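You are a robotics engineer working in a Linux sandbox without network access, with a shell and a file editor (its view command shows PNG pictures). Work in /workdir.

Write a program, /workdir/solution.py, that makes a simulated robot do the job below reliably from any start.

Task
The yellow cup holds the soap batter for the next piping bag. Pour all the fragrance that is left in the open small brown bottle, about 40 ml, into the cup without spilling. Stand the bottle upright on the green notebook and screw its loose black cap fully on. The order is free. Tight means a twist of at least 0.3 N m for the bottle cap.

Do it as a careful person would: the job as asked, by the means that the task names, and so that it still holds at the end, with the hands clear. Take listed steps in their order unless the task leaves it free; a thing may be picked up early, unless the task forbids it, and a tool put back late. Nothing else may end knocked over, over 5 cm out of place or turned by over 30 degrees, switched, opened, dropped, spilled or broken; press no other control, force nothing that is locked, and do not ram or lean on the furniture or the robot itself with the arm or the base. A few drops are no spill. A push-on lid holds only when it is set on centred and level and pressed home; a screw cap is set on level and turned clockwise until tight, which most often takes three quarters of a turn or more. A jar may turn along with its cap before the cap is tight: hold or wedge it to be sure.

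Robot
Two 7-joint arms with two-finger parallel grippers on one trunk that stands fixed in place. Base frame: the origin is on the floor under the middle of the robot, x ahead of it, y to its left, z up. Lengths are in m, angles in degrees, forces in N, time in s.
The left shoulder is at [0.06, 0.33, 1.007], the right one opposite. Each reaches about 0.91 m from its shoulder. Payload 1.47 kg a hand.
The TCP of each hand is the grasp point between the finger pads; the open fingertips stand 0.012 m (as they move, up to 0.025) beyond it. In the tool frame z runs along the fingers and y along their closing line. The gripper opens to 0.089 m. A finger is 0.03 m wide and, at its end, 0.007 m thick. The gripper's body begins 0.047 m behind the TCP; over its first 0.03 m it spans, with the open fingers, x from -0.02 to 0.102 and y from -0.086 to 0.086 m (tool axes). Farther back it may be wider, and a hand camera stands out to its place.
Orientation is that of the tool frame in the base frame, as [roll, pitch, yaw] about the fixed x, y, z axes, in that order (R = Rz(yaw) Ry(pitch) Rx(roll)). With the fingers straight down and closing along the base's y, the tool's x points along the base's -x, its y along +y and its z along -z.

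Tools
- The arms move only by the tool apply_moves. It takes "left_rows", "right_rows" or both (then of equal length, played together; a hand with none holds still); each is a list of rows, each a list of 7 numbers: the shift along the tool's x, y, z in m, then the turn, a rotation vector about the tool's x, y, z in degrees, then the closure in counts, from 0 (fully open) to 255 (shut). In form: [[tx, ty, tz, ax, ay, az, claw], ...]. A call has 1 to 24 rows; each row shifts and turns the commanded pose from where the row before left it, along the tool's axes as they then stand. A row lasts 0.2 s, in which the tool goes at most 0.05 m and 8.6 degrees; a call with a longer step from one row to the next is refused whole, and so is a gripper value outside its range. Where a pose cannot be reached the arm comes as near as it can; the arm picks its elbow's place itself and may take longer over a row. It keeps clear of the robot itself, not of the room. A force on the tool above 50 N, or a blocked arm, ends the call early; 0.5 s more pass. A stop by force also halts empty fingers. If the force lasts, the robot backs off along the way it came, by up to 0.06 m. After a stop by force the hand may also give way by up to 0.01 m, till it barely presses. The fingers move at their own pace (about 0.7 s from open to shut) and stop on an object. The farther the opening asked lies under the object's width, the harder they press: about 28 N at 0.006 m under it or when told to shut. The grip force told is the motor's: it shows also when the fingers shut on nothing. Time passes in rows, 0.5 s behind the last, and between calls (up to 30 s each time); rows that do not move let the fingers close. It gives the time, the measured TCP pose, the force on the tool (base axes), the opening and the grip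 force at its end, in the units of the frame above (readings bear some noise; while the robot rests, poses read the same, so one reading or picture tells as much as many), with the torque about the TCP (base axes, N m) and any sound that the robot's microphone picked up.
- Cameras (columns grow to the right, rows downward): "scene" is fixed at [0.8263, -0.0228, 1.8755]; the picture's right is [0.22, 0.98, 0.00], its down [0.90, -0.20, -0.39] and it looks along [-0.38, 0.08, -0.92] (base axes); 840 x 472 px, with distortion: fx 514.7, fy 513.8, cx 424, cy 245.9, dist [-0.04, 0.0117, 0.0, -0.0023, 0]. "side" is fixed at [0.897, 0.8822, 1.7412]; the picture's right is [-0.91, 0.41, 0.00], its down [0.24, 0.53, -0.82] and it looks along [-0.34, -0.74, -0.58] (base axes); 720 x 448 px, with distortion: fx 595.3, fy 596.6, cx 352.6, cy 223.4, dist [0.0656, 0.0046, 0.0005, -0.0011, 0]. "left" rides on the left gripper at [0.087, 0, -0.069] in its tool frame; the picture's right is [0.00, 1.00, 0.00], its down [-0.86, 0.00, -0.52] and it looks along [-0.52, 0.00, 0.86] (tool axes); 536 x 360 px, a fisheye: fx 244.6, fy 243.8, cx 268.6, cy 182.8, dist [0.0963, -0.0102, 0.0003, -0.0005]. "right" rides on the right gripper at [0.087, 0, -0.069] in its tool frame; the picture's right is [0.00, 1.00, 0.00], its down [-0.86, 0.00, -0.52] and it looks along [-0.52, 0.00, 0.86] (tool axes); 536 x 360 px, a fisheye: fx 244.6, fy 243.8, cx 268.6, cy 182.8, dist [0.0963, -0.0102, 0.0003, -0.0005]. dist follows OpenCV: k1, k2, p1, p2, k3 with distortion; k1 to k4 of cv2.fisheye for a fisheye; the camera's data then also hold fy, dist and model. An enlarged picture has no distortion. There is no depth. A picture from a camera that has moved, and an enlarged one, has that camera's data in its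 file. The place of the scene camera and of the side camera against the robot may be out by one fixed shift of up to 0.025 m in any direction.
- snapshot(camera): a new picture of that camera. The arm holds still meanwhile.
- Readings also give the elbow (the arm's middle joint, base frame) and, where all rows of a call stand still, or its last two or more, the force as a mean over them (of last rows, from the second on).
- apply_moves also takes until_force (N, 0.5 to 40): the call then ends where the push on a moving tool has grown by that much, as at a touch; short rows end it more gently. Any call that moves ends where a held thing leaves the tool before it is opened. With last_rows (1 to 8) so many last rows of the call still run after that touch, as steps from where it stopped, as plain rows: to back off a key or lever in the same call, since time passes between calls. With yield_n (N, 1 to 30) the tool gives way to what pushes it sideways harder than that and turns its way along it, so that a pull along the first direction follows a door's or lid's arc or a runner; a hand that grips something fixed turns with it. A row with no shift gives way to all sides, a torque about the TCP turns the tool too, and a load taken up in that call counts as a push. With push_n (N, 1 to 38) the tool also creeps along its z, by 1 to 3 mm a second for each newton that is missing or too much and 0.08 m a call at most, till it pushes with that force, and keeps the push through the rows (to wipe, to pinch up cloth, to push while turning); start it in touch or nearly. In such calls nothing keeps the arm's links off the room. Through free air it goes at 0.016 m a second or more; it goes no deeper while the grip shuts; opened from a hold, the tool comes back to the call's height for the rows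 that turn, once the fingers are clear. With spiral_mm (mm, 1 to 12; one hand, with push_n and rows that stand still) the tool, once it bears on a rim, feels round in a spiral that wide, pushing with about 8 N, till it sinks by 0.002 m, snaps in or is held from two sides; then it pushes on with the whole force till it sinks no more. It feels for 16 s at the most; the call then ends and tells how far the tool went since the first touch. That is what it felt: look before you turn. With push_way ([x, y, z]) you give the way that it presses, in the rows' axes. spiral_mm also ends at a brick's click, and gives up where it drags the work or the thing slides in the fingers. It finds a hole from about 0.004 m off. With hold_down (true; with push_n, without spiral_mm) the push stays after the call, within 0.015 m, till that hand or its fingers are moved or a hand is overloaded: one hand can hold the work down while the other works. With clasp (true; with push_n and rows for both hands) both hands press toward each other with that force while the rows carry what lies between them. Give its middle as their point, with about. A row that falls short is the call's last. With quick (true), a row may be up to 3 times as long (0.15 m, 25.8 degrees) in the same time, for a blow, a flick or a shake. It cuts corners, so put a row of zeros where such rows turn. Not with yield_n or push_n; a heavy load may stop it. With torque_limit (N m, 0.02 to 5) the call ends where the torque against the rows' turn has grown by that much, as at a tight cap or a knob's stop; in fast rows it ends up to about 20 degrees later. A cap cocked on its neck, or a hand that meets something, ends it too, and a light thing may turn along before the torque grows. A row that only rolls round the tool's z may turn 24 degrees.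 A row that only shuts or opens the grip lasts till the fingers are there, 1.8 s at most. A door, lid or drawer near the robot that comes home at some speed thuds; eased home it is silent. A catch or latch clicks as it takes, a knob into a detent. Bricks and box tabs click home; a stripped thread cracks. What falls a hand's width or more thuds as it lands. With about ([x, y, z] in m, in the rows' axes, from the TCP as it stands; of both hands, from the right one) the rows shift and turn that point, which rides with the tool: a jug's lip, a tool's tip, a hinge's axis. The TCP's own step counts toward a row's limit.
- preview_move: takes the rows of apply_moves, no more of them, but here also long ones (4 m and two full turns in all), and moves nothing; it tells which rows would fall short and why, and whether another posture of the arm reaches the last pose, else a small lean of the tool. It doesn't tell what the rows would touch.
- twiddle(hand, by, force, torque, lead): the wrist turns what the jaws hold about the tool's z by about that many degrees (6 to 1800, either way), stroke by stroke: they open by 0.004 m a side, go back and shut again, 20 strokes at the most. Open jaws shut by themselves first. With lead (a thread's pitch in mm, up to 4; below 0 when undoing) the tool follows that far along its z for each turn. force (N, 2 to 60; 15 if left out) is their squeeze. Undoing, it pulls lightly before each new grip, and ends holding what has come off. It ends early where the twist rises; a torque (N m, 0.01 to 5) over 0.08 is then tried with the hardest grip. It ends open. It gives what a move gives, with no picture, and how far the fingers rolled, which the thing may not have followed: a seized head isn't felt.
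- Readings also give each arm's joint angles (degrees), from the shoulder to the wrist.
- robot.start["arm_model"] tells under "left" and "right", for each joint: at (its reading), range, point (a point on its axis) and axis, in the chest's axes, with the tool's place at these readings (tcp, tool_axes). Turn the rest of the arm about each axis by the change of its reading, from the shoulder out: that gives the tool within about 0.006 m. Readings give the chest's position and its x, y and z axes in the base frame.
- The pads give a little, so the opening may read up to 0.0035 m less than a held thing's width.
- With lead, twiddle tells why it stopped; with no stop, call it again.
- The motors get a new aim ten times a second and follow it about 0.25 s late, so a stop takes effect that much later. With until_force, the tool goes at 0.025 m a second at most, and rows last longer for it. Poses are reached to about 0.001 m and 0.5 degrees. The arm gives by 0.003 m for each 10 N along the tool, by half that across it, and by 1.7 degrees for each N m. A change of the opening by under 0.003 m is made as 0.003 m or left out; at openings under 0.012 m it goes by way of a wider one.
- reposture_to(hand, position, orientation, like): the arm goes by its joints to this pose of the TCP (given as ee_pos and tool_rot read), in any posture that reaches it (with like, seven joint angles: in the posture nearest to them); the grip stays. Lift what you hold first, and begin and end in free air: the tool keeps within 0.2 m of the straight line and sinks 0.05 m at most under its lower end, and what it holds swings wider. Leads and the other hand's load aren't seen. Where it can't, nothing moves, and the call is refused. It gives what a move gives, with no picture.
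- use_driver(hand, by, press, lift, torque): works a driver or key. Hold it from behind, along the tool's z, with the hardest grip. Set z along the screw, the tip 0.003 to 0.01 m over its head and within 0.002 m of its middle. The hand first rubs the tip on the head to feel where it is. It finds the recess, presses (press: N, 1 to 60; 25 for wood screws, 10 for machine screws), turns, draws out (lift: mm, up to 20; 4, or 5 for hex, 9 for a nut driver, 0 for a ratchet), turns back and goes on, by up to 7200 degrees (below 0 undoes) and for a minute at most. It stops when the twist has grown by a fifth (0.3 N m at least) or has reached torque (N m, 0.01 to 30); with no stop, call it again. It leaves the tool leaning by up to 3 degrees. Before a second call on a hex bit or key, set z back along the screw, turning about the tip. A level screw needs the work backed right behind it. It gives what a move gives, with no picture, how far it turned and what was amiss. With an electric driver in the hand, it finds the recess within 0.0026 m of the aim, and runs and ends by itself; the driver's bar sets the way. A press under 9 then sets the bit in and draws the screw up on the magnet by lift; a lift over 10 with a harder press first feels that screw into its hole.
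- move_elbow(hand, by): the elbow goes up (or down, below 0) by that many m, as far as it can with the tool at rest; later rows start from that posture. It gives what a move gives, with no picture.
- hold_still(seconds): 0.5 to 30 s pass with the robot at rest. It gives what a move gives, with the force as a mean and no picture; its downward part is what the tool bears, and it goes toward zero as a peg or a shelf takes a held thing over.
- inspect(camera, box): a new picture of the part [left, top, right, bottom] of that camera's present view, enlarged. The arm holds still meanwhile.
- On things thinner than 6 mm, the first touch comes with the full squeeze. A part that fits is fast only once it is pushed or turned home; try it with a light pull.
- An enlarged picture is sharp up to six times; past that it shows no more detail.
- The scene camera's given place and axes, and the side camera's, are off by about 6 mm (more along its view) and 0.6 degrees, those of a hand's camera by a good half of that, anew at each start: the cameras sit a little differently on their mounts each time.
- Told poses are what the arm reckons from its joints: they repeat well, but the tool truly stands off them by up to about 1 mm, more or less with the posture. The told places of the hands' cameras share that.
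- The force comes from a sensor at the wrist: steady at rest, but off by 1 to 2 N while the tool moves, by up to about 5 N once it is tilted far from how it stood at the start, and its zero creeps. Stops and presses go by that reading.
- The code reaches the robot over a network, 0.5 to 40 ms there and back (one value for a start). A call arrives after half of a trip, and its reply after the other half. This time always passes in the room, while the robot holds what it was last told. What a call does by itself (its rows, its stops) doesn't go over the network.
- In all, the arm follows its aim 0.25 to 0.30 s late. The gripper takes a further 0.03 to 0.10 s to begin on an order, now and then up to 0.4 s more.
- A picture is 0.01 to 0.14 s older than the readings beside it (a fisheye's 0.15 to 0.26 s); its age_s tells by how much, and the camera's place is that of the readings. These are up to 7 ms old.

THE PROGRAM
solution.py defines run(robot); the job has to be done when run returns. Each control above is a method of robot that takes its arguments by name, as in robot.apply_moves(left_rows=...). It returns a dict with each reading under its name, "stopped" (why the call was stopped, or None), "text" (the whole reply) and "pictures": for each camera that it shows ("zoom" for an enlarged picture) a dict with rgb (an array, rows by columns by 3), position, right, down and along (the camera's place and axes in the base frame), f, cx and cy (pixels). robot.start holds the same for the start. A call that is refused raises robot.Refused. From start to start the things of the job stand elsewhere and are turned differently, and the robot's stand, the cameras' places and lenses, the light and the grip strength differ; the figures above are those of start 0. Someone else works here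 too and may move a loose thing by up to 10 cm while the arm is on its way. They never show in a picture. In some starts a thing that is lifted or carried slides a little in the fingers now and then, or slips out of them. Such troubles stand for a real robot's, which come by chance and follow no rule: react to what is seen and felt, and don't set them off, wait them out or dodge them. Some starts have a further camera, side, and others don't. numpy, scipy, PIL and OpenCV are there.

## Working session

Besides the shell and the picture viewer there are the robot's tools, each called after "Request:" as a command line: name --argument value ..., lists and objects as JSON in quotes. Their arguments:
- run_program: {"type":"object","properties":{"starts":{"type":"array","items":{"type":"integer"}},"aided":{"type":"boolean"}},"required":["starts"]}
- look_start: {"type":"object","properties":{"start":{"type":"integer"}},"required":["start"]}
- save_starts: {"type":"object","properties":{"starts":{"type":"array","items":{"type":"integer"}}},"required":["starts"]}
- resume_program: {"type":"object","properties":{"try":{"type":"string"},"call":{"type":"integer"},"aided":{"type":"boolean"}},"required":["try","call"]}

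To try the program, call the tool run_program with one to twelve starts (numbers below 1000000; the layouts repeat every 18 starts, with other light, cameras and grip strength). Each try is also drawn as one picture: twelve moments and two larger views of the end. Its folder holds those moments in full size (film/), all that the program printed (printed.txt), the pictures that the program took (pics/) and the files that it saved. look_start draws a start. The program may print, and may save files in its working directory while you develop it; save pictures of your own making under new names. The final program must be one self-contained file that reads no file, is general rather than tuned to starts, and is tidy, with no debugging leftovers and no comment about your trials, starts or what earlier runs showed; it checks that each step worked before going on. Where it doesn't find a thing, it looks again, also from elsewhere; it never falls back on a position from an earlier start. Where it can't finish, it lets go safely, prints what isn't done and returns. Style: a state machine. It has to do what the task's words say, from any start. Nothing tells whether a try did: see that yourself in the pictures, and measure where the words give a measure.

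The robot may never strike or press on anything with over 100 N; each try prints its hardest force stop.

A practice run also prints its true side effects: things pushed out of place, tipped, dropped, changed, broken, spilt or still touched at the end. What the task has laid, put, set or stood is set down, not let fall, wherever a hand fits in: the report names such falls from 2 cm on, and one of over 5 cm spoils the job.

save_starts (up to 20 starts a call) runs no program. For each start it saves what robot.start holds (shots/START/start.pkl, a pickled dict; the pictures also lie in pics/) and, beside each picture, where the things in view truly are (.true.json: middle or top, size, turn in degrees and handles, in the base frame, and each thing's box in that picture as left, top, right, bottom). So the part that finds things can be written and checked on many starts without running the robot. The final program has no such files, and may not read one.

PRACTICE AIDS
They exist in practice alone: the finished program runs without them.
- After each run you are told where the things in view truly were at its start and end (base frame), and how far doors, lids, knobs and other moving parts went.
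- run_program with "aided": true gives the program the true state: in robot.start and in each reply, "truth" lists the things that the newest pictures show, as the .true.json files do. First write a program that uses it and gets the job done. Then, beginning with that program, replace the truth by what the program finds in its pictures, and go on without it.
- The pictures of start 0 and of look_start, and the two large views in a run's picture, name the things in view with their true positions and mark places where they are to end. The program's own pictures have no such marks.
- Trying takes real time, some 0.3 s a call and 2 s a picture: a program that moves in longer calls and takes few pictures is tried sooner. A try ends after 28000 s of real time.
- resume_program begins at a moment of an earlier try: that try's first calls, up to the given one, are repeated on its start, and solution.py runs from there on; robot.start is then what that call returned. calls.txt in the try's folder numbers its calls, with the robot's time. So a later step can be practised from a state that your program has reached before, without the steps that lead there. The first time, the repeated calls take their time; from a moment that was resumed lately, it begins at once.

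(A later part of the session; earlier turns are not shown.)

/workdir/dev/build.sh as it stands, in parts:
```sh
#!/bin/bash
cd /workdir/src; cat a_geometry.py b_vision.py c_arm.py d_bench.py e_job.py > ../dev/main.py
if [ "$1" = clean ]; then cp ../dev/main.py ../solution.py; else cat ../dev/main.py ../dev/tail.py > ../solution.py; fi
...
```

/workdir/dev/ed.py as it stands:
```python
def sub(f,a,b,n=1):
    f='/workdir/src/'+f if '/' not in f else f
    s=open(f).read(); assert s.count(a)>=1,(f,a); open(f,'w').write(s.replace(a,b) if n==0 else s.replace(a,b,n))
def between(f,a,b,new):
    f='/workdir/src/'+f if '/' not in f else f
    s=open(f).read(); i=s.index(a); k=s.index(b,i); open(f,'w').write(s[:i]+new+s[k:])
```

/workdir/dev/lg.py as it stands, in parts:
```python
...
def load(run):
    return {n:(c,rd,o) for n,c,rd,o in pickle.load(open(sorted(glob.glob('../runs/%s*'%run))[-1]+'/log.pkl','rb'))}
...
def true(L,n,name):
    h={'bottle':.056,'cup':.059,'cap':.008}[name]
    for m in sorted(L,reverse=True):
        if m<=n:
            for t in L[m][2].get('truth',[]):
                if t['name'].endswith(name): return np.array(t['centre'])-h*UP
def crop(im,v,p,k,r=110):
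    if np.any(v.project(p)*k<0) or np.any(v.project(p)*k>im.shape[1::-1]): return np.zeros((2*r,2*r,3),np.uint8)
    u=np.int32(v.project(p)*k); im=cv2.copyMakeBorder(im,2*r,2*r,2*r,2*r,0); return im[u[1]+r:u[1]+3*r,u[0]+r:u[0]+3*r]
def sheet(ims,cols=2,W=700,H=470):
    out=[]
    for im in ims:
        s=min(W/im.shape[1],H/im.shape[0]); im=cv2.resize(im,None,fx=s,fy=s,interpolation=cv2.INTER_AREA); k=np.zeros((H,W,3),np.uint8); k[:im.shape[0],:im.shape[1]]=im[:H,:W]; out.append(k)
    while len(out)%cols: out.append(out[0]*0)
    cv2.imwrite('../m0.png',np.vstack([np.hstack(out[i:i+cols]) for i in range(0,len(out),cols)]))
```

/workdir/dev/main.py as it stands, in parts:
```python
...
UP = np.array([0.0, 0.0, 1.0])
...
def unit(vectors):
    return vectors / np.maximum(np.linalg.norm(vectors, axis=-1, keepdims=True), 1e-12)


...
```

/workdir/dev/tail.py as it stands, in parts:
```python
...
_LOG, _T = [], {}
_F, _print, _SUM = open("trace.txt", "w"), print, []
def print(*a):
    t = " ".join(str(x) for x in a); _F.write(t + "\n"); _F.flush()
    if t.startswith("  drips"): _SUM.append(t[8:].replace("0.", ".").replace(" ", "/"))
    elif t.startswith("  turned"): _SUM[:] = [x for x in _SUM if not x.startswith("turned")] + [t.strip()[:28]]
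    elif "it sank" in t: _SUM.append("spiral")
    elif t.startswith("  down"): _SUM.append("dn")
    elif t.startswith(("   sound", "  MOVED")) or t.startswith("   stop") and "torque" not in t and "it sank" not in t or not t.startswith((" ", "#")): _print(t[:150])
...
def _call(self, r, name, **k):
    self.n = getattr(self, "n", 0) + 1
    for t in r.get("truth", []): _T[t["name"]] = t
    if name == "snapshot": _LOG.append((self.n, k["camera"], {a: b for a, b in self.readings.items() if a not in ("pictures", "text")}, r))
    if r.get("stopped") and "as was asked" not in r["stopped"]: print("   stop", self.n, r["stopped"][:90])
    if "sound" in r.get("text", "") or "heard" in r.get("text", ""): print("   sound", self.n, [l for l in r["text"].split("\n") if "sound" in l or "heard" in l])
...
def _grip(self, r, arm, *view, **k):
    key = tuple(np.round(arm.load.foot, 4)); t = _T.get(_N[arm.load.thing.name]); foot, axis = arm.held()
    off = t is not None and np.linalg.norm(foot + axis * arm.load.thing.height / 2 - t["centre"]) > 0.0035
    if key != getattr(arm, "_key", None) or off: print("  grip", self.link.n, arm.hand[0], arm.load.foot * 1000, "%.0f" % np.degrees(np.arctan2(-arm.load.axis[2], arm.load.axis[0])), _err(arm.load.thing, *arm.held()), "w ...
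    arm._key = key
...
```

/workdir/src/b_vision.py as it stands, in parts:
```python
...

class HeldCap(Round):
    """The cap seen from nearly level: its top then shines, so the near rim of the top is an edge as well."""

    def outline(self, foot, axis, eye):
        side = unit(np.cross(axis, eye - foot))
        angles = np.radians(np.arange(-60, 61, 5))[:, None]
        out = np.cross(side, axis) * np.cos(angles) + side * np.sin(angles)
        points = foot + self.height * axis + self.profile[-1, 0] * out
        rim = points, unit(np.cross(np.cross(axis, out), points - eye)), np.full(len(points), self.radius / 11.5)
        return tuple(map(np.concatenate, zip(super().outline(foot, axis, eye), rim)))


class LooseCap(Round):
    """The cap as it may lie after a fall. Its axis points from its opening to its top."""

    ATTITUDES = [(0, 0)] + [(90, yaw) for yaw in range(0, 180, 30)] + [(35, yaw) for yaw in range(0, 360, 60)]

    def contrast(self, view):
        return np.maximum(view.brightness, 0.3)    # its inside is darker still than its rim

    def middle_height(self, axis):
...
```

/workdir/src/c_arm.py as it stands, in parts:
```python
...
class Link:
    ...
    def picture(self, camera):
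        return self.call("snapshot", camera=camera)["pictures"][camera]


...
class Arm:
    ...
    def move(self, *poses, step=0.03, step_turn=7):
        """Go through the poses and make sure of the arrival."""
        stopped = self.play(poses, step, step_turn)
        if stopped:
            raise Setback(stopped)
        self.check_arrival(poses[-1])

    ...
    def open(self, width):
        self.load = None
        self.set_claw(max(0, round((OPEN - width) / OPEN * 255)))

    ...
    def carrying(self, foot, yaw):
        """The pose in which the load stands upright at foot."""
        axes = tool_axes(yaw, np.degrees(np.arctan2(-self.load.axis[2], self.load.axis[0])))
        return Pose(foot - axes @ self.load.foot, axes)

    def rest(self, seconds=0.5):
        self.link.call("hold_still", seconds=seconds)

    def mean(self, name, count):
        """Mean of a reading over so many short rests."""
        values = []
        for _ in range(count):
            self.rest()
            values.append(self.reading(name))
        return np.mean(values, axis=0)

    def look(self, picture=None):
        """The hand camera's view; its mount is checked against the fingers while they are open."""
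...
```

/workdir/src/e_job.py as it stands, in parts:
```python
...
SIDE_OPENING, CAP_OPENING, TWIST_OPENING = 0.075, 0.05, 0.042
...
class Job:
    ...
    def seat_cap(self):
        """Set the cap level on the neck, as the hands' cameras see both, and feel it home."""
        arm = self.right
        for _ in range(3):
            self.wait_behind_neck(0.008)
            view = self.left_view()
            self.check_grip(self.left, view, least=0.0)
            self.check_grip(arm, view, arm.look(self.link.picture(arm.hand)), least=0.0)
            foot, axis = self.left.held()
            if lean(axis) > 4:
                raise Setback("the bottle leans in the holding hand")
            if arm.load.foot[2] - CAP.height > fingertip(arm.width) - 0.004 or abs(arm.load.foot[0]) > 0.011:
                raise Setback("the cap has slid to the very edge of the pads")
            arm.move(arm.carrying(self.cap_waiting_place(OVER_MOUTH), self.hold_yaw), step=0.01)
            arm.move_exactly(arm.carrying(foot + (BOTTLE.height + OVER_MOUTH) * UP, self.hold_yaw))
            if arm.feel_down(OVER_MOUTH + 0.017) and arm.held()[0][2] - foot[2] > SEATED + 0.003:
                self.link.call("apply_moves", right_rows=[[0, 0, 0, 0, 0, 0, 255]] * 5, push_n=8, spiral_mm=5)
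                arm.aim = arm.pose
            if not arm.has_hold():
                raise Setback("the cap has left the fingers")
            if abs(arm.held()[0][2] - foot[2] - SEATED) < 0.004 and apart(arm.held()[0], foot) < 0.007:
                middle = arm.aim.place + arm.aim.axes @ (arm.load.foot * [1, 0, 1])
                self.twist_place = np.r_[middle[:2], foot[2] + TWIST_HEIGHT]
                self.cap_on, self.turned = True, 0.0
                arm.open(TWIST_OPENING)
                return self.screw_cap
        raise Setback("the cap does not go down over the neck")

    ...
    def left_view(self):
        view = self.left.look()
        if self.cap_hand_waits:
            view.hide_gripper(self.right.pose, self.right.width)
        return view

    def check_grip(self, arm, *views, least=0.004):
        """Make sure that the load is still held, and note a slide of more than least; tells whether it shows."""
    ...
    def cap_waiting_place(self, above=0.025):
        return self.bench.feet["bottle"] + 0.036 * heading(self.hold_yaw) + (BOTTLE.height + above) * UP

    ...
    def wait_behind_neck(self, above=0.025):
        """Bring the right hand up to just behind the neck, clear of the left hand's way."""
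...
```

```bash
cd /workdir/runs && grep -h -A0 "cap fit\|grip [0-9]* r" 02[4-9]*/trace.txt 03[1-7]*/trace.txt 2>/dev/null | cut -c1-110 | awk '/cap fit/{f=$0} /grip/{print f " ## " $0}' | head -70
```

```text
  cap fit (array([-2.9,  1.5,  5.0]), '1.00 0.63') ##   grip 171 r [-2.9  1.5 31.8] 90 err [-1.2 -1.4  0.1] tilt 0 w 0.0287
  cap fit (array([-0.8, -1.3, -0.4]), '0.97 0.52') ##   grip 165 r [-0.9 -1.3 25.3] 90 err [-0.7  2.1  0.4] tilt 0 w 0.0288
  cap fit (array([10.9,  1.1,  1.5]), '0.85 0.62') ##   grip 167 r [11.1  1.1 28.5] 90 err [ 8.1 -4.9 -4.7] tilt 1 w 0.0288
  cap fit (array([-0.2,  1.3, -0.9]), '1.00 0.54') ##   grip 225 r [-0.6  1.3 26.1] 90 err [-2.3  0.4  0.1] tilt 0 w 0.0285
  cap fit (array([ 2.4, -1.0,  0.1]), '0.95 0.56') ##   grip 148 r [ 1.9 -1.0 26.3] 90 err [-1.6  1.6  0.2] tilt 0 w 0.0288
  cap fit (array([-0.0, -1.5, -1.6]), '0.99 0.53') ##   grip 164 r [-1.3 -1.5 25.8] 90 err [ 0.1  2.7 -0.3] tilt 0 w 0.0288
  cap fit (array([ 1.7, -0.3, -0.1]), '0.98 0.60') ##   grip 166 r [ 1.3 -0.3 27.3] 90 err [-0.4  1.1 -1.6] tilt 0 w 0.0288
  cap fit (array([1.4, 1.3, 0.2]), '0.92 0.60') ##   grip 159 r [ 1.0  1.3 26.5] 90 err [-2.0 -0.4 -0.5] tilt 1 w 0.0288
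  cap fit (array([2.6, 0.3, 0.8]), '1.00 0.62') ##   grip 161 r [ 2.8  0.3 26.9] 90 err [-1.4  0.5 -1.2] tilt 0 w 0.0289
  cap fit (array([ 0.1, -0.2,  0.0]), '0.97 0.60') ##   grip 161 r [ 0.3 -0.2 26.8] 90 err [ 0.3 -0.7 -0.8] tilt 0 w 0.0288
  cap fit (array([-2.5,  1.2, -1.5]), '0.95 0.57') ##   grip 159 r [-3.8  1.2 26.2] 90 err [-1.4 -0.5 -1.7] tilt 3 w 0.0287
  cap fit (array([-0.9,  0.2, -0.5]), '0.98 0.58') ##   grip 164 r [-1.1  0.2 26.4] 90 err [-1.3  0.3 -0.3] tilt 1 w 0.0288
  cap fit (array([ 2.2,  0.7, -0.3]), '0.99 0.59') ##   grip 161 r [ 1.6  0.7 27.7] 90 err [-2.8  0.5 -2.1] tilt 0 w 0.0284
  cap fit (array([-1.7,  0.6,  0.4]), '1.00 0.57') ##   grip 169 r [-1.9  0.6 27.4] 90 err [-0.1  0.6 -0.4] tilt 0 w 0.0287
  cap fit (array([-1.3, -0.3,  0.5]), '1.00 0.60') ##   grip 161 r [-1.0 -0.3 27.3] 90 err [-0.8  0.8 -1.6] tilt 1 w 0.0288
  cap fit (array([ 0.6,  0.8, -0.3]), '0.97 0.60') ##   grip 168 r [ 0.7  0.8 26.6] 90 err [ 0.4 -0.4 -1.5] tilt 0 w 0.0288
  cap fit (array([ 2.5, -0.7, -1.8]), '1.00 0.62') ##   grip 197 r [ 2.4 -0.7 27.4] 90 err [-0.6  0.5 -3.3] tilt 0 w 0.0288
  cap fit (array([1.6, 0.8, 0.5]), '1.00 0.61') ##   grip 156 r [ 1.0  0.8 27.3] 90 err [-3.3  0.2 -1.7] tilt 0 w 0.0287
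  cap fit (array([ 2.8, -0.8,  0.1]), '0.99 0.61') ##   grip 139 r [ 2.5 -0.8 26.2] 90 err [-0.9  1.6  0.2] tilt 0 w 0.0288
  cap fit (array([ 0.2, -0.4, -5.7]), '1.00 0.56') ##   grip 159 r [-0.4 -0.4 20.0] 90 err [ 0.0  1.5 -1.1] tilt 1 w 0.0288
  cap fit (array([ 0.4, -1.5, -0.6]), '0.99 0.60') ##   grip 153 r [ 1.9 -1.5 25.1] 90 err [ 0.0  2.1 -0.2] tilt 0 w 0.0289
  cap fit (array([-1.8,  1.7,  2.3]), '0.98 0.62') ##   grip 154 r [-0.3  1.7 28.4] 90 err [-2.3 -0.7 -2.0] tilt 0 w 0.0289
  cap fit (array([ 1.4, -2.0,  9.2]), '0.88 0.75') ##   grip 154 r [ 3.0 -2.0 35.2] 90 err [-0.9  1.1 -3.1] tilt 0 w 0.0288
  cap fit (array([0.4, 0.9, 2.0]), '0.98 0.61') ##   grip 149 r [ 2.0  0.9 27.8] 90 err [-0.9 -0.9 -2.4] tilt 0 w 0.0289
  cap fit (array([-3.9, -0.3,  6.8]), '0.93 0.66') ##   grip 186 r [-3.5 -0.3 32.5] 90 err [-0.1  0.8 -1.1] tilt 0 w 0.0288
  cap fit (array([0.3, 0.4, 0.2]), '0.98 0.58') ##   grip 166 r [ 1.1  0.4 26.2] 90 err [-0.7 -0.1 -0.3] tilt 0 w 0.0288
  cap fit (array([1.4, 0.6, 1.8]), '1.00 0.62') ##   grip 155 r [ 3.6  0.6 27.5] 90 err [-1.4  0.0 -1.7] tilt 0 w 0.0288
  cap fit (array([2.5, 0.7, 0.6]), '0.99 0.60') ##   grip 150 r [ 3.0  0.7 26.6] 90 err [-1.1 -0.4  0.1] tilt 1 w 0.0285
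  cap fit (array([3.3, 1.0, 1.9]), '0.99 0.64') ##   grip 160 r [ 5.6  1.0 27.6] 87 err [-0.3 -0.6 -2.0] tilt 3 w 0.0289
  cap fit (array([-2.3, -0.1,  1.0]), '0.88 0.59') ##   grip 158 r [-1.0 -0.1 26.7] 90 err [-1.0  0.4 -1.4] tilt 0 w 0.0289
  cap fit (array([ 1.3, -0.2,  4.2]), '0.94 0.62') ##   grip 157 r [ 1.9 -0.2 30.3] 90 err [-0.6  0.1 -1.3] tilt 1 w 0.0284
  cap fit (array([-1.6,  1.5,  2.4]), '0.95 0.63') ##   grip 153 r [ 0.3  1.5 28.4] 90 err [-2.2 -0.8 -1.9] tilt 0 w 0.0289
  cap fit (array([1.0, 1.2, 1.5]), '0.99 0.63') ##   grip 162 r [ 3.3  1.2 27.9] 90 err [-0.5 -0.6 -1.8] tilt 0 w 0.0289
  cap fit (array([-0.1,  0.2,  0.1]), '1.00 0.59') ##   grip 168 r [-0.4  0.2 26.0] 90 err [-1.6 -0.3 -0.7] tilt 0 w 0.0288
  cap fit (array([1.3, 0.6, 1.5]), '1.00 0.61') ##   grip 153 r [ 2.6  0.6 27.2] 90 err [-1.9 -0.1 -0.9] tilt 0 w 0.0288
  cap fit (array([ 2.6,  0.9, -3.9]), '1.00 0.58') ##   grip 163 r [ 2.8  0.9 21.7] 90 err [-1.6 -1.0 -0.7] tilt 0 w 0.0285
  cap fit (array([4.6, 1.5, 2.6]), '0.76 0.69') ##   grip 175 r [ 7.2  1.5 28.5] 90 err [ 1.0 -1.0 -2.2] tilt 178 w 0.0293
  cap fit (array([ 0.0, -0.2, -0.3]), '0.74 0.67') ##   grip 185 r [ 7.1  1.2 28.2] 90 err [ 1.0 -1.5 -2.7] tilt 178 w 0.0293
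  cap fit (array([0.0, 0.0, 0.1]), '0.76 0.66') ##   grip 195 r [ 7.1  1.2 28.3] 90 err [ 0.9 -1.1 -3.0] tilt 178 w 0.0289
  cap fit (array([5.8, 1.0, 2.7]), '0.78 0.66') ##   grip 259 r [ 7.3  1.0 29.6] 90 err [ 1.7 -0.6 -2.1] tilt 179 w 0.0283
  cap fit (array([-1.5,  0.1, -0.8]), '0.70 0.64') ##   grip 269 r [ 5.6  1.1 28.8] 90 err [-0.7 -0.4 -1.2] tilt 179 w 0.0283
  cap fit (array([ 0.8, -0.0,  0.9]), '0.76 0.64') ##   grip 279 r [ 6.3  1.1 29.7] 90 err [ 0.0 -1.0 -2.4] tilt 179 w 0.0279
  cap fit (array([5.1, 1.1, 3.9]), '0.82 0.67') ##   grip 344 r [ 6.9  1.1 29.8] 90 err [ 1.7 -1.7 -2.9] tilt 180 w 0.0283
  cap fit (array([-1.7,  0.0, -0.3]), '0.71 0.63') ##   grip 353 r [ 5.3  1.1 29.5] 90 err [ 0.3 -0.7 -2.0] tilt 179 w 0.0283
  cap fit (array([ 0.8, -0.0,  0.3]), '0.76 0.65') ##   grip 363 r [ 5.8  1.1 29.8] 90 err [ 0.1 -0.5 -2.5] tilt 180 w 0.0283
  cap fit (array([6.1, 1.1, 3.0]), '0.79 0.68') ##   grip 428 r [ 7.9  1.1 29.2] 90 err [ 1.4 -1.5 -2.6] tilt 179 w 0.0289
  cap fit (array([0.0, 0.1, 0.1]), '0.76 0.65') ##   grip 438 r [ 7.5  1.2 29.3] 90 err [ 1.3 -0.8 -2.5] tilt 179 w 0.0283
  cap fit (array([ 0.5, -0.0, -0.0]), '0.77 0.67') ##   grip 448 r [ 7.6  1.2 29.3] 90 err [ 1.6 -1.5 -2.2] tilt 179 w 0.0283
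  cap fit (array([5.8, 0.7, 4.3]), '0.79 0.64') ##   grip 530 r [ 7.7  0.7 30.1] 90 err [ 1.6 -1.5 -2.5] tilt 180 w 0.0279
  cap fit (array([-0.1,  0.3,  0.2]), '0.80 0.64') ##   grip 540 r [ 7.3  1.1 30.3] 90 err [ 0.8 -0.8 -2.7] tilt 180 w 0.0279
  cap fit (array([ 0.4, -0.2, -0.2]), '0.78 0.64') ##   grip 550 r [ 7.4  0.9 30.1] 90 err [ 1.2 -0.9 -2.6] tilt 179 w 0.0279
  cap fit (array([6.2, 1.1, 4.3]), '0.81 0.64') ##   grip 614 r [ 7.6  1.1 30.4] 90 err [ 1.7 -1.4 -2.6] tilt 180 w 0.0279
  cap fit (array([-0.5, -0.1, -0.2]), '0.78 0.63') ##   grip 623 r [ 6.8  1.0 30.2] 90 err [ 1.4 -1.1 -2.9] tilt 179 w 0.0279
  cap fit (array([-0.1, -0.1, -0.3]), '0.76 0.63') ##   grip 633 r [ 6.6  0.9 29.9] 90 err [ 0.7 -0.8 -2.7] tilt 179 w 0.0279
  cap fit (array([8.2, 1.3, 0.4]), '0.83 0.65') ##   grip 713 r [ 7.8  1.3 30.2] 90 err [ 1.1 -1.9 -3.2] tilt 180 w 0.0279
  cap fit (array([-1.5,  0.1, -0.8]), '0.74 0.64') ##   grip 723 r [ 6.3  1.4 29.5] 90 err [-0.2 -0.4 -2.5] tilt 179 w 0.0279
  cap fit (array([ 0.6, -0.2,  0.7]), '0.75 0.65') ##   grip 733 r [ 6.6  1.2 30.2] 90 err [ 0.4 -1.3 -3.0] tilt 180 w 0.0279
  cap fit (array([-2.3, -0.4,  1.3]), '0.92 0.59') ##   grip 153 r [-0.4 -0.4 26.7] 90 err [-0.8  0.6 -1.2] tilt 0 w 0.0289
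  cap fit (array([ 0.8, -0.8,  0.4]), '0.99 0.61') ##   grip 157 r [ 1.8 -0.8 26.6] 90 err [-1.0  0.7 -1.3] tilt 1 w 0.0288
  cap fit (array([-0.1,  1.8, -3.4]), '0.98 0.58') ##   grip 164 r [ 1.1  1.8 22.4] 90 err [-1.3 -1.8 -0.9] tilt 0 w 0.0288
  cap fit (array([ 1.2, -1.6,  7.6]), '0.98 0.69') ##   grip 167 r [ 1.6 -1.6 33.3] 90 err [-2.3  1.9 -1.8] tilt 1 w 0.0289
```

```bash
cd /workdir && grep -n "def in_grip" -A22 dev/fallback_030.py; grep -n "def seat_cap" -A28 dev/fallback_030.py; ls runs | tr '\n' ' ' | sed 's/_start/:/g' | cut -c1-2500
```

```text
342:    def in_grip(self, view, pose, foot, axis):
343-        """The thing between the pads of the tool at pose, at foot or slid a little from there; or None."""
344-        across, closing, along = pose.axes.T
345-        freedom = np.array([[*0.012 * across, 0, 0, 0], [*0.012 * along, 0, 0, 0], [*0.001 * closing, 0, 0, 0],
346-                            [0, 0, 0, *0.03 * closing]])
347-        farthest = 0.012 + self.height / 4
348-        slides = [axis * up + np.cross(closing, axis) * side
349-                  for up in (0, -0.008, 0.008, -0.016, -0.024) for side in (0, 0.007, -0.007) if -up < farthest - 0.006]
350-        finds = []
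351-        for slide in slides:
352-            find = self.fit([view], foot + slide, axis, freedom, 0.005)
353-            if find.match > 0.6 and find.seen > 0.2 and np.linalg.norm(find.foot - foot) < farthest:
354-                if find.match > 0.85 and not slide.any():
355-                    return find
356-                finds.append(find)
357-        return max(finds, key=lambda find: find.match * np.sqrt(find.seen), default=None)
358-
359-    def search(self, view, floor, possible):
360-        """The best find of the thing standing at the height floor, at a possible place, or None."""
361-        mask = (view.unyellow < 0.57 if self.tint == "yellow" else is_dark(view.colour)) & (view.hidden == 0)
362-        mask = cv2.morphologyEx(mask.astype(np.uint8), cv2.MORPH_CLOSE, np.ones((3, 3), np.uint8))
363-        finds = []
364-        for contour in cv2.findContours(mask, cv2.RETR_EXTERNAL, cv2.CHAIN_APPROX_NONE)[0]:
1045:    def seat_cap(self):
1046-        """Set the cap level on the neck, as the holding hand's camera sees both, and feel it home."""
1047-        arm = self.right
1048-        for _ in range(3):
1049-            self.wait_behind_neck()
1050-            arm.move(arm.carrying(self.cap_waiting_place(0.003), self.hold_yaw), step=0.01)
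1051-            view = self.left_view()
1052-            for holder in (self.left, arm):
1053-                self.check_grip(holder, view, least=0.0)
1054-            if arm.load.foot[2] - CAP.height > fingertip(arm.width) - 0.004 or abs(arm.load.foot[0]) > 0.011:
1055-                raise Setback("the cap has slid to the very edge of the pads")
1056-            foot = self.left.held()[0]
1057-            way = [self.cap_waiting_place(0.012), foot + (BOTTLE.height + 0.012) * UP]
1058-            arm.move(*[arm.carrying(place, self.hold_yaw) for place in way], step=0.01)
1059-            arm.move_exactly(arm.carrying(foot + (BOTTLE.height + 0.005) * UP, self.hold_yaw))
1060-            if arm.feel_down(0.022) and arm.held()[0][2] - foot[2] > SEATED + 0.003:
1061-                self.link.call("apply_moves", right_rows=[[0, 0, 0, 0, 0, 0, 255]] * 5, push_n=8, spiral_mm=5)
1062-                arm.aim = arm.pose
1063-            if not arm.has_hold():
1064-                raise Setback("the cap has left the fingers")
1065-            if abs(arm.held()[0][2] - foot[2] - SEATED) < 0.004:
1066-                middle = arm.aim.place + arm.aim.axes @ (arm.load.foot * [1, 0, 1])
1067-                self.twist_place = np.r_[middle[:2], foot[2] + TWIST_HEIGHT]
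1068-                self.cap_on, self.turned = True, 0.0
1069-                arm.open(TWIST_OPENING)
1070-                return self.screw_cap
1071-        raise Setback("the cap does not go down over the neck")
1072-
1073-    def screw_cap(self):
002:0 003:0 004:0 005:0 006:0 007:0 008:2 009:2 010:2 011:2 012:2 013:2 014:8 015:15 015:3 017:1 018:1 019:1 020:1 021:1 022:1 023:1 023:2 024:2 024:3 024:4 024:5 024:6 024:7 025:10 025:11 025:12 025:6 025:8 025:9 026:0 026:13 026:14 026:15 026:16 026:17 027:5 028:100 028:101 028:102 028:103 028:104 028:105 028:106 028:107 028:108 028:109 028:110 028:111 029:100 029:101 029:102 029:104 029:106 029:107 029:108 029:109 029:110 029:111 030:112 030:113 030:114 030:115 030:116 030:117 030:118 030:119 030:120 030:121 030:122 030:123 031:117 031:123 032:123 033:123 034:123 035:123 036:123 037:124 037:125 037:126 037:127 037:128 037:129 037:130 037:131 037:132 037:133 038:124 039:125 039:126 039:127 039:128 039:129 039:130 039:131 039:132 040:133 040:134 040:135 040:136 040:137 040:138 040:139 040:140 041:0 041:1 041:2 042:0 043:0 
```

```bash
cd /workdir/dev && python - <<'E'
from ed import *
between('b_vision.py','class HeldCap','class LooseCap','''class HeldCap(Round):
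    """The cap in the fingers. Seen from nearly level its top shines, so the top's near rim is an edge as well."""

    def outline(self, foot, axis, eye):
        if unit(eye - foot) @ axis > 0.6:
            return super().outline(foot, axis, eye)
        side = unit(np.cross(axis, eye - foot))
        angles = np.radians(np.arange(-60, 61, 5))[:, None]
        out = np.cross(side, axis) * np.cos(angles) + side * np.sin(angles)
        points = foot + self.height * axis + self.profile[-1, 0] * out
        rim = points, unit(np.cross(np.cross(axis, out), points - eye)), np.full(len(points), self.radius / 11.5)
        return tuple(map(np.concatenate, zip(super().outline(foot, axis, eye), rim)))


''')
sub('e_job.py','''            self.wait_behind_neck(0.008)
            view = self.left_view()
            self.check_grip(self.left, view, least=0.0)
            self.check_grip(arm, view, arm.look(self.link.picture(arm.hand)), least=0.0)
''','''            self.wait_behind_neck()
            arm.look()
            arm.move(arm.carrying(self.cap_waiting_place(0.005), self.hold_yaw), step=0.01)
            view = self.left_view()
            self.check_grip(self.left, view, least=0.0)
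            self.check_grip(arm, view, least=0.0)
''')
sub('e_job.py','''                arm.open(TWIST_OPENING)
                return self.screw_cap''','''                arm.open(TWIST_OPENING)
                arm.relax()
                return self.screw_cap''')
sub('c_arm.py','''    def mean(self''','''    def relax(self):
        """Take the pose in which the free hand comes to rest as its aim, after a call that has led it by feel."""
        self.rest()
        self.aim = self.pose

    def mean(self''')
s=open('tail.py').read()
s=s.replace('''    if name == "snapshot": _LOG''','''    if "spiral_mm" in k: print("  spiral", r["stopped"], r["right_ee_pos"], r["right_contact_force"], r.get("the right tool went since the first touch"), r["time_s"]); _SUM.append("SP")
    if name == "snapshot": _LOG''').replace('elif "it sank" in t: _SUM.append("spiral")\n    ','')
s=s.replace('''    key = tuple(np.round''','''    _LOG.append((-self.link.n, "load", arm.hand, (arm.load.foot, arm.load.axis, self.left.mount, self.right.mount, self.bench.feet.get("bottle"))))
    key = tuple(np.round''')
open('tail.py','w').write(s)
E
cd .. && dev/build.sh
```

```text
1708 ../dev/main.py
```

Request:
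run_program --starts '[3,4,5,6,7,8]' --aided true

```text
start 3: the program ran to its end; ended at 313 s after 250 calls; force stops 0; side effects: none; picture: runs/044_start3/film.png
truly, at the start (base frame, m): fragrance bottle middle [0.763, 0.052, 0.956], turned 107.0 degrees; plastic cup middle [0.666, 0.301, 0.959], turned 48.0 degrees; notebook middle [0.534, -0.226, 0.906], turned -51.0 degrees; bottle cap middle [0.55, 0.05, 0.908], turned -90.0 degrees
truly, at the end (base frame, m): fragrance bottle middle [0.539, -0.232, 0.969], turned 57.0 degrees; plastic cup middle [0.666, 0.301, 0.959], turned 48.0 degrees; notebook middle [0.534, -0.226, 0.906], turned -51.0 degrees; bottle cap middle [0.539, -0.232, 1.02], turned -83.0 degrees; silicone spatula middle [0.588, -0.58, 0.904], turned -6.0 degrees; teaspoon middle [0.63, -0.47, 0.907], turned -15.0 degrees
truly, parts that move: tare key slides from 0 (shut) to 2 (open) mm: -0 at the start, -0 to -0 on the way, -0 at the end; yellow clip bar turns from 0 (shut) to 60 (open) degrees: 52 at the start, 52 to 52 on the way, 52 at the end; yellow clip hook turns from 0 (shut) to 20 (open) degrees: -0 at the start, -0 to -0 on the way, -0 at the end; top right unit drawer slides from 0 (shut) to 475 (open) mm: 0 at the start, 0 to 0 on the way, 0 at the end
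The cap is tight at 0.42 N m, after 353 degrees.
The job is done.
cpu 13 dn dn dn

start 4: the program ran to its end; ended at 300 s after 238 calls; force stops 0; side effects: none; picture: runs/044_start4/film.png
truly, at the start (base frame, m): fragrance bottle middle [0.624, 0.016, 0.956], turned 159.0 degrees; plastic cup middle [0.575, 0.141, 0.959], turned 20.0 degrees; notebook middle [0.499, -0.324, 0.906], turned 8.0 degrees; bottle cap middle [0.45, 0.0, 0.908], turned -90.0 degrees
truly, at the end (base frame, m): fragrance bottle middle [0.497, -0.327, 0.969], turned 121.0 degrees; plastic cup middle [0.575, 0.141, 0.959], turned 20.0 degrees; notebook middle [0.499, -0.324, 0.906], turned 8.0 degrees; bottle cap middle [0.497, -0.327, 1.02], turned -78.0 degrees; teaspoon middle [0.53, -0.52, 0.907], turned -15.0 degrees; silicone spatula middle [0.487, -0.63, 0.904], turned -6.0 degrees
truly, parts that move: yellow clip bar turns from 0 (shut) to 60 (open) degrees: 52 at the start, 52 to 52 on the way, 52 at the end; tare key slides from 0 (shut) to 2 (open) mm: -0 at the start, -0 to -0 on the way, -0 at the end; yellow clip hook turns from 0 (shut) to 20 (open) degrees: -0 at the start, -0 to -0 on the way, -0 at the end; top right unit drawer slides from 0 (shut) to 475 (open) mm: 0 at the start, 0 to 0 on the way, 0 at the end
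The cap is tight at 0.42 N m, after 352 degrees.
The job is done.
cpu 16 dn dn

start 5: the program ran to its end; ended at 303 s after 247 calls; force stops 0; side effects: none; picture: runs/044_start5/film.png
truly, at the start (base frame, m): fragrance bottle middle [0.655, 0.026, 0.956], turned -178.0 degrees; plastic cup middle [0.666, 0.197, 0.959], turned -30.0 degrees; notebook middle [0.531, -0.137, 0.906], turned 99.0 degrees; bottle cap middle [0.55, 0.0, 0.908], turned -90.0 degrees
truly, at the end (base frame, m): fragrance bottle middle [0.53, -0.136, 0.969], turned 170.0 degrees; plastic cup middle [0.666, 0.197, 0.959], turned -30.0 degrees; notebook middle [0.531, -0.14, 0.906], turned 98.0 degrees; silicone spatula middle [0.588, -0.63, 0.904], turned -6.0 degrees; teaspoon middle [0.63, -0.52, 0.907], turned -15.0 degrees; bottle cap middle [0.53, -0.136, 1.02], turned -80.0 degrees
truly, parts that move: tare key slides from 0 (shut) to 2 (open) mm: -0 at the start, -0 to -0 on the way, -0 at the end; yellow clip bar turns from 0 (shut) to 60 (open) degrees: 52 at the start, 52 to 52 on the way, 52 at the end; yellow clip hook turns from 0 (shut) to 20 (open) degrees: -0 at the start, -0 to -0 on the way, -0 at the end
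The cap is tight at 0.43 N m, after 352 degrees.
The job is done.
cpu 12 dn dn dn dn

start 6: the program ran to its end; ended at 289 s after 237 calls; force stops 0; side effects: none; picture: runs/044_start6/film.png
truly, at the start (base frame, m): fragrance bottle middle [0.64, 0.126, 0.956], turned -167.0 degrees; plastic cup middle [0.591, 0.396, 0.959], turned -97.0 degrees; notebook middle [0.516, -0.147, 0.906], turned -3.0 degrees; bottle cap middle [0.5, 0.05, 0.908], turned -90.0 degrees
truly, at the end (base frame, m): fragrance bottle middle [0.518, -0.15, 0.969], turned 157.0 degrees; plastic cup middle [0.591, 0.396, 0.959], turned -97.0 degrees; notebook middle [0.516, -0.147, 0.906], turned -3.0 degrees; silicone spatula middle [0.537, -0.58, 0.904], turned -6.0 degrees; teaspoon middle [0.58, -0.47, 0.907], turned -15.0 degrees; bottle cap middle [0.518, -0.15, 1.02], turned -81.0 degrees
truly, parts that move: yellow clip bar turns from 0 (shut) to 60 (open) degrees: 52 at the start, 52 to 52 on the way, 52 at the end; tare key slides from 0 (shut) to 2 (open) mm: -0 at the start, -0 to -0 on the way, -0 at the end; yellow clip hook turns from 0 (shut) to 20 (open) degrees: -0 at the start, -0 to -0 on the way, -0 at the end
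The cap is tight at 0.42 N m, after 353 degrees.
The job is done.
cpu 14 dn dn

start 7: the program ran to its end; ended at 306 s after 247 calls; force stops 0; side effects: none; picture: runs/044_start7/film.png
truly, at the start (base frame, m): fragrance bottle middle [0.63, 0.067, 0.956], turned -62.0 degrees; plastic cup middle [0.598, 0.305, 0.959], turned 89.0 degrees; notebook middle [0.566, -0.316, 0.906], turned -40.0 degrees; bottle cap middle [0.5, 0.0, 0.908], turned -90.0 degrees
truly, at the end (base frame, m): fragrance bottle middle [0.565, -0.313, 0.969], turned -98.0 degrees; plastic cup middle [0.598, 0.305, 0.959], turned 89.0 degrees; notebook middle [0.566, -0.316, 0.906], turned -40.0 degrees; bottle cap middle [0.565, -0.313, 1.02], turned -79.0 degrees; teaspoon middle [0.58, -0.52, 0.907], turned -15.0 degrees; silicone spatula middle [0.537, -0.63, 0.904], turned -6.0 degrees
truly, parts that move: yellow clip bar turns from 0 (shut) to 60 (open) degrees: 52 at the start, 52 to 52 on the way, 52 at the end; yellow clip hook turns from 0 (shut) to 20 (open) degrees: -0 at the start, -0 to -0 on the way, -0 at the end; tare key slides from 0 (shut) to 2 (open) mm: -0 at the start, -0 to -0 on the way, -0 at the end; top right unit drawer slides from 0 (shut) to 475 (open) mm: 0 at the start, 0 to 0 on the way, 0 at the end; second right unit drawer slides from 0 (shut) to 475 (open) mm: 0 at the start, 0 to 0 on the way, 0 at the end
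The cap is tight at 0.42 N m, after 351 degrees.
The job is done.
cpu 17 dn dn

start 8: the program ran to its end; ended at 295 s after 246 calls; force stops 0; side effects: none; picture: runs/044_start8/film.png
truly, at the start (base frame, m): fragrance bottle middle [0.68, 0.13, 0.956], turned -68.0 degrees; plastic cup middle [0.652, 0.276, 0.959], turned -126.0 degrees; notebook middle [0.536, -0.241, 0.906], turned -96.0 degrees; bottle cap middle [0.55, 0.05, 0.908], turned -90.0 degrees
truly, at the end (base frame, m): fragrance bottle middle [0.534, -0.248, 0.969], turned -124.0 degrees; plastic cup middle [0.652, 0.276, 0.959], turned -126.0 degrees; notebook middle [0.536, -0.241, 0.906], turned -96.0 degrees; bottle cap middle [0.534, -0.248, 1.02], turned -80.0 degrees; silicone spatula middle [0.587, -0.58, 0.904], turned -6.0 degrees; teaspoon middle [0.63, -0.47, 0.907], turned -15.0 degrees
truly, parts that move: yellow clip bar turns from 0 (shut) to 60 (open) degrees: 52 at the start, 52 to 52 on the way, 52 at the end; yellow clip hook turns from 0 (shut) to 20 (open) degrees: -0 at the start, -0 to -0 on the way, -0 at the end; tare key slides from 0 (shut) to 2 (open) mm: -0 at the start, -0 to -0 on the way, -0 at the end; top right unit drawer slides from 0 (shut) to 475 (open) mm: 0 at the start, 0 to 0 on the way, 0 at the end
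The cap is tight at 0.43 N m, after 353 degrees.
The job is done.
cpu 13 dn dn dn
```

```bash
cd /workdir/runs && for s in 3 4 5 6 7 8; do echo "== $s"; sed -n '/# take_cap/,/# screw_cap/p' 044_start$s/trace.txt | grep -v "confirm bottle\|^# [cthr]"; done; cd ../dev; cat > s1.py <<'E'
from lg import *
ims=[]
for s in range(3,9):
    L=load('044_start%d'%s)
    rs=[n for n in sorted(L) if n>0 and L[n][0]=='right' and L[n][1]['right_gripper_width']<0.035]
    for n in (rs[0],rs[-1]):
        v=view(L,n); c=true(L,n,'cap')
        im=np.clip(255*(v.rgb[:,:,::-1]/255.)**0.6,0,255).astype(np.uint8); k=2
        im=cv2.resize(im,None,fx=k,fy=k,interpolation=cv2.INTER_CUBIC)
        ims.append(crop(im,v,c+.008*UP,k,r=150))
sheet(ims,cols=4,W=300,H=300)
E
python s1.py
```

```text
== 3
  confirm cap err [1.3 3.2 0.7] tilt 0 [ 0.0  0.0 10.0]
  feel True z 0.9232 
  cap fit (array([-0.2, -2.7, -0.8]), '0.81 0.61')
  grip 169 r [ 0.5  0.0 25.9] 90 err [ 0.5  0.9 -0.1] tilt 0 w 0.0288
# seat_cap 169 t 194.0
  grip 175 l [-45.3  -1.4  19.9] 15 err [0.1 1.9 1.3] tilt 0 w 0.0468
  cap fit (array([-1.2, -1.3, -0.2]), '0.99 0.60')
  grip 175 r [-0.7 -1.3 25.7] 90 err [-0.3  1.6 -0.0] tilt 0 w 0.0288
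  feel True z 1.0412 foot 1.0155
# screw_cap 182 t 212.0
== 4
  confirm cap err [-1.2  0.4 -0.6] tilt 0 [ 0.0  0.0 10.0]
  feel True z 0.9231 
  cap fit (array([-0.3, -0.1, -0.5]), '0.98 0.55')
  grip 157 r [ 0.6 -0.0 25.6] 90 err [-0.2  0.6 -0.0] tilt 0 w 0.0288
# seat_cap 157 t 180.8
  grip 163 l [-44.9   0.9  19.0] 15 err [-1.0 -0.3  0.2] tilt 0 w 0.0467
  cap fit (array([-0.9,  0.8, -0.3]), '0.97 0.60')
  grip 163 r [-0.2  0.8 25.3] 90 err [-1.1 -0.2 -0.9] tilt 0 w 0.0288
  feel True z 1.0399 foot 1.0146
# screw_cap 170 t 198.6
== 5
  confirm cap err [-2.8  2.2 -0.1] tilt 0 [ 0.0  0.0 10.0]
  feel True z 0.9231 
  cap fit (array([-0.1, -1.1, -0.4]), '0.91 0.55')
  grip 166 r [ 0.5  0.0 25.8] 90 err [-2.1  1.2  0.8] tilt 0 w 0.0288
# seat_cap 166 t 188.3
  grip 172 l [-45.3  -1.0  19.6] 15 err [-0.8  1.7  0.5] tilt 0 w 0.0473
  cap fit (array([ 1.4, -0.8,  0.3]), '0.99 0.60')
  grip 172 r [ 2.0 -0.8 26.1] 90 err [-1.0  1.1 -0.5] tilt 0 w 0.0288
  feel True z 1.0411 foot 1.0150
# screw_cap 179 t 205.9
== 6
  confirm cap err [ 0.3 -2.4 -1.2] tilt 0 [ 0.0  0.0 10.0]
  feel True z 0.9226 
  cap fit (array([ 0.2,  1.7, -0.6]), '0.91 0.56')
  grip 156 r [ 0.9 -0.0 26.1] 90 err [ 1.5 -1.0 -0.2] tilt 0 w 0.0288
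# seat_cap 156 t 175.7
  grip 162 l [-44.8  -0.4  19.3] 15 err [-0.2  0.3 -0.5] tilt 0 w 0.0465
  cap fit (array([-1.5, -0.3,  1.2]), '0.96 0.59')
  grip 162 r [-0.5 -0.3 27.4] 90 err [ 0.6 -0.4 -1.7] tilt 0 w 0.0288
  feel True z 1.0412 foot 1.0138
# screw_cap 169 t 192.9
== 7
  confirm cap err [-1.1  0.7 -0.5] tilt 0 [ 0.0  0.0 10.0]
  feel True z 0.9229 
  cap fit (array([-0.2, -0.1, -0.6]), '0.99 0.55')
  grip 166 r [-0.1 -0.0 25.9] 90 err [ 0.0  1.0 -0.2] tilt 0 w 0.0288
# seat_cap 166 t 191.5
  grip 172 l [-44.5  -1.0  19.6] 15 err [0.8 1.6 0.7] tilt 0 w 0.0459
  cap fit (array([-0.2, -1.5, -0.1]), '1.00 0.59')
  grip 172 r [-0.2 -1.5 25.8] 90 err [-0.2  2.0  0.1] tilt 0 w 0.0288
  feel True z 1.0412 foot 1.0154
# screw_cap 179 t 208.7
== 8
  confirm cap err [ 0.4 -2.0 -1.1] tilt 0 [ 0.0  0.0 10.0]
  feel True z 0.9223 
  cap fit (array([ 0.3,  1.6, -0.5]), '0.86 0.58')
  grip 166 r [ 0.4  0.0 25.7] 90 err [ 2.0 -0.5 -0.6] tilt 0 w 0.0287
# seat_cap 166 t 183.9
  grip 172 l [-44.7   0.2  19.4] 15 err [-1.4 -0.7 -0.0] tilt 0 w 0.0469
  cap fit (array([-2.7,  1.1,  0.8]), '0.99 0.58')
  grip 172 r [-2.1  1.1 26.5] 90 err [-1.0 -0.0 -1.5] tilt 0 w 0.0287
  feel True z 1.0405 foot 1.0140
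# screw_cap 178 t 200.5
```

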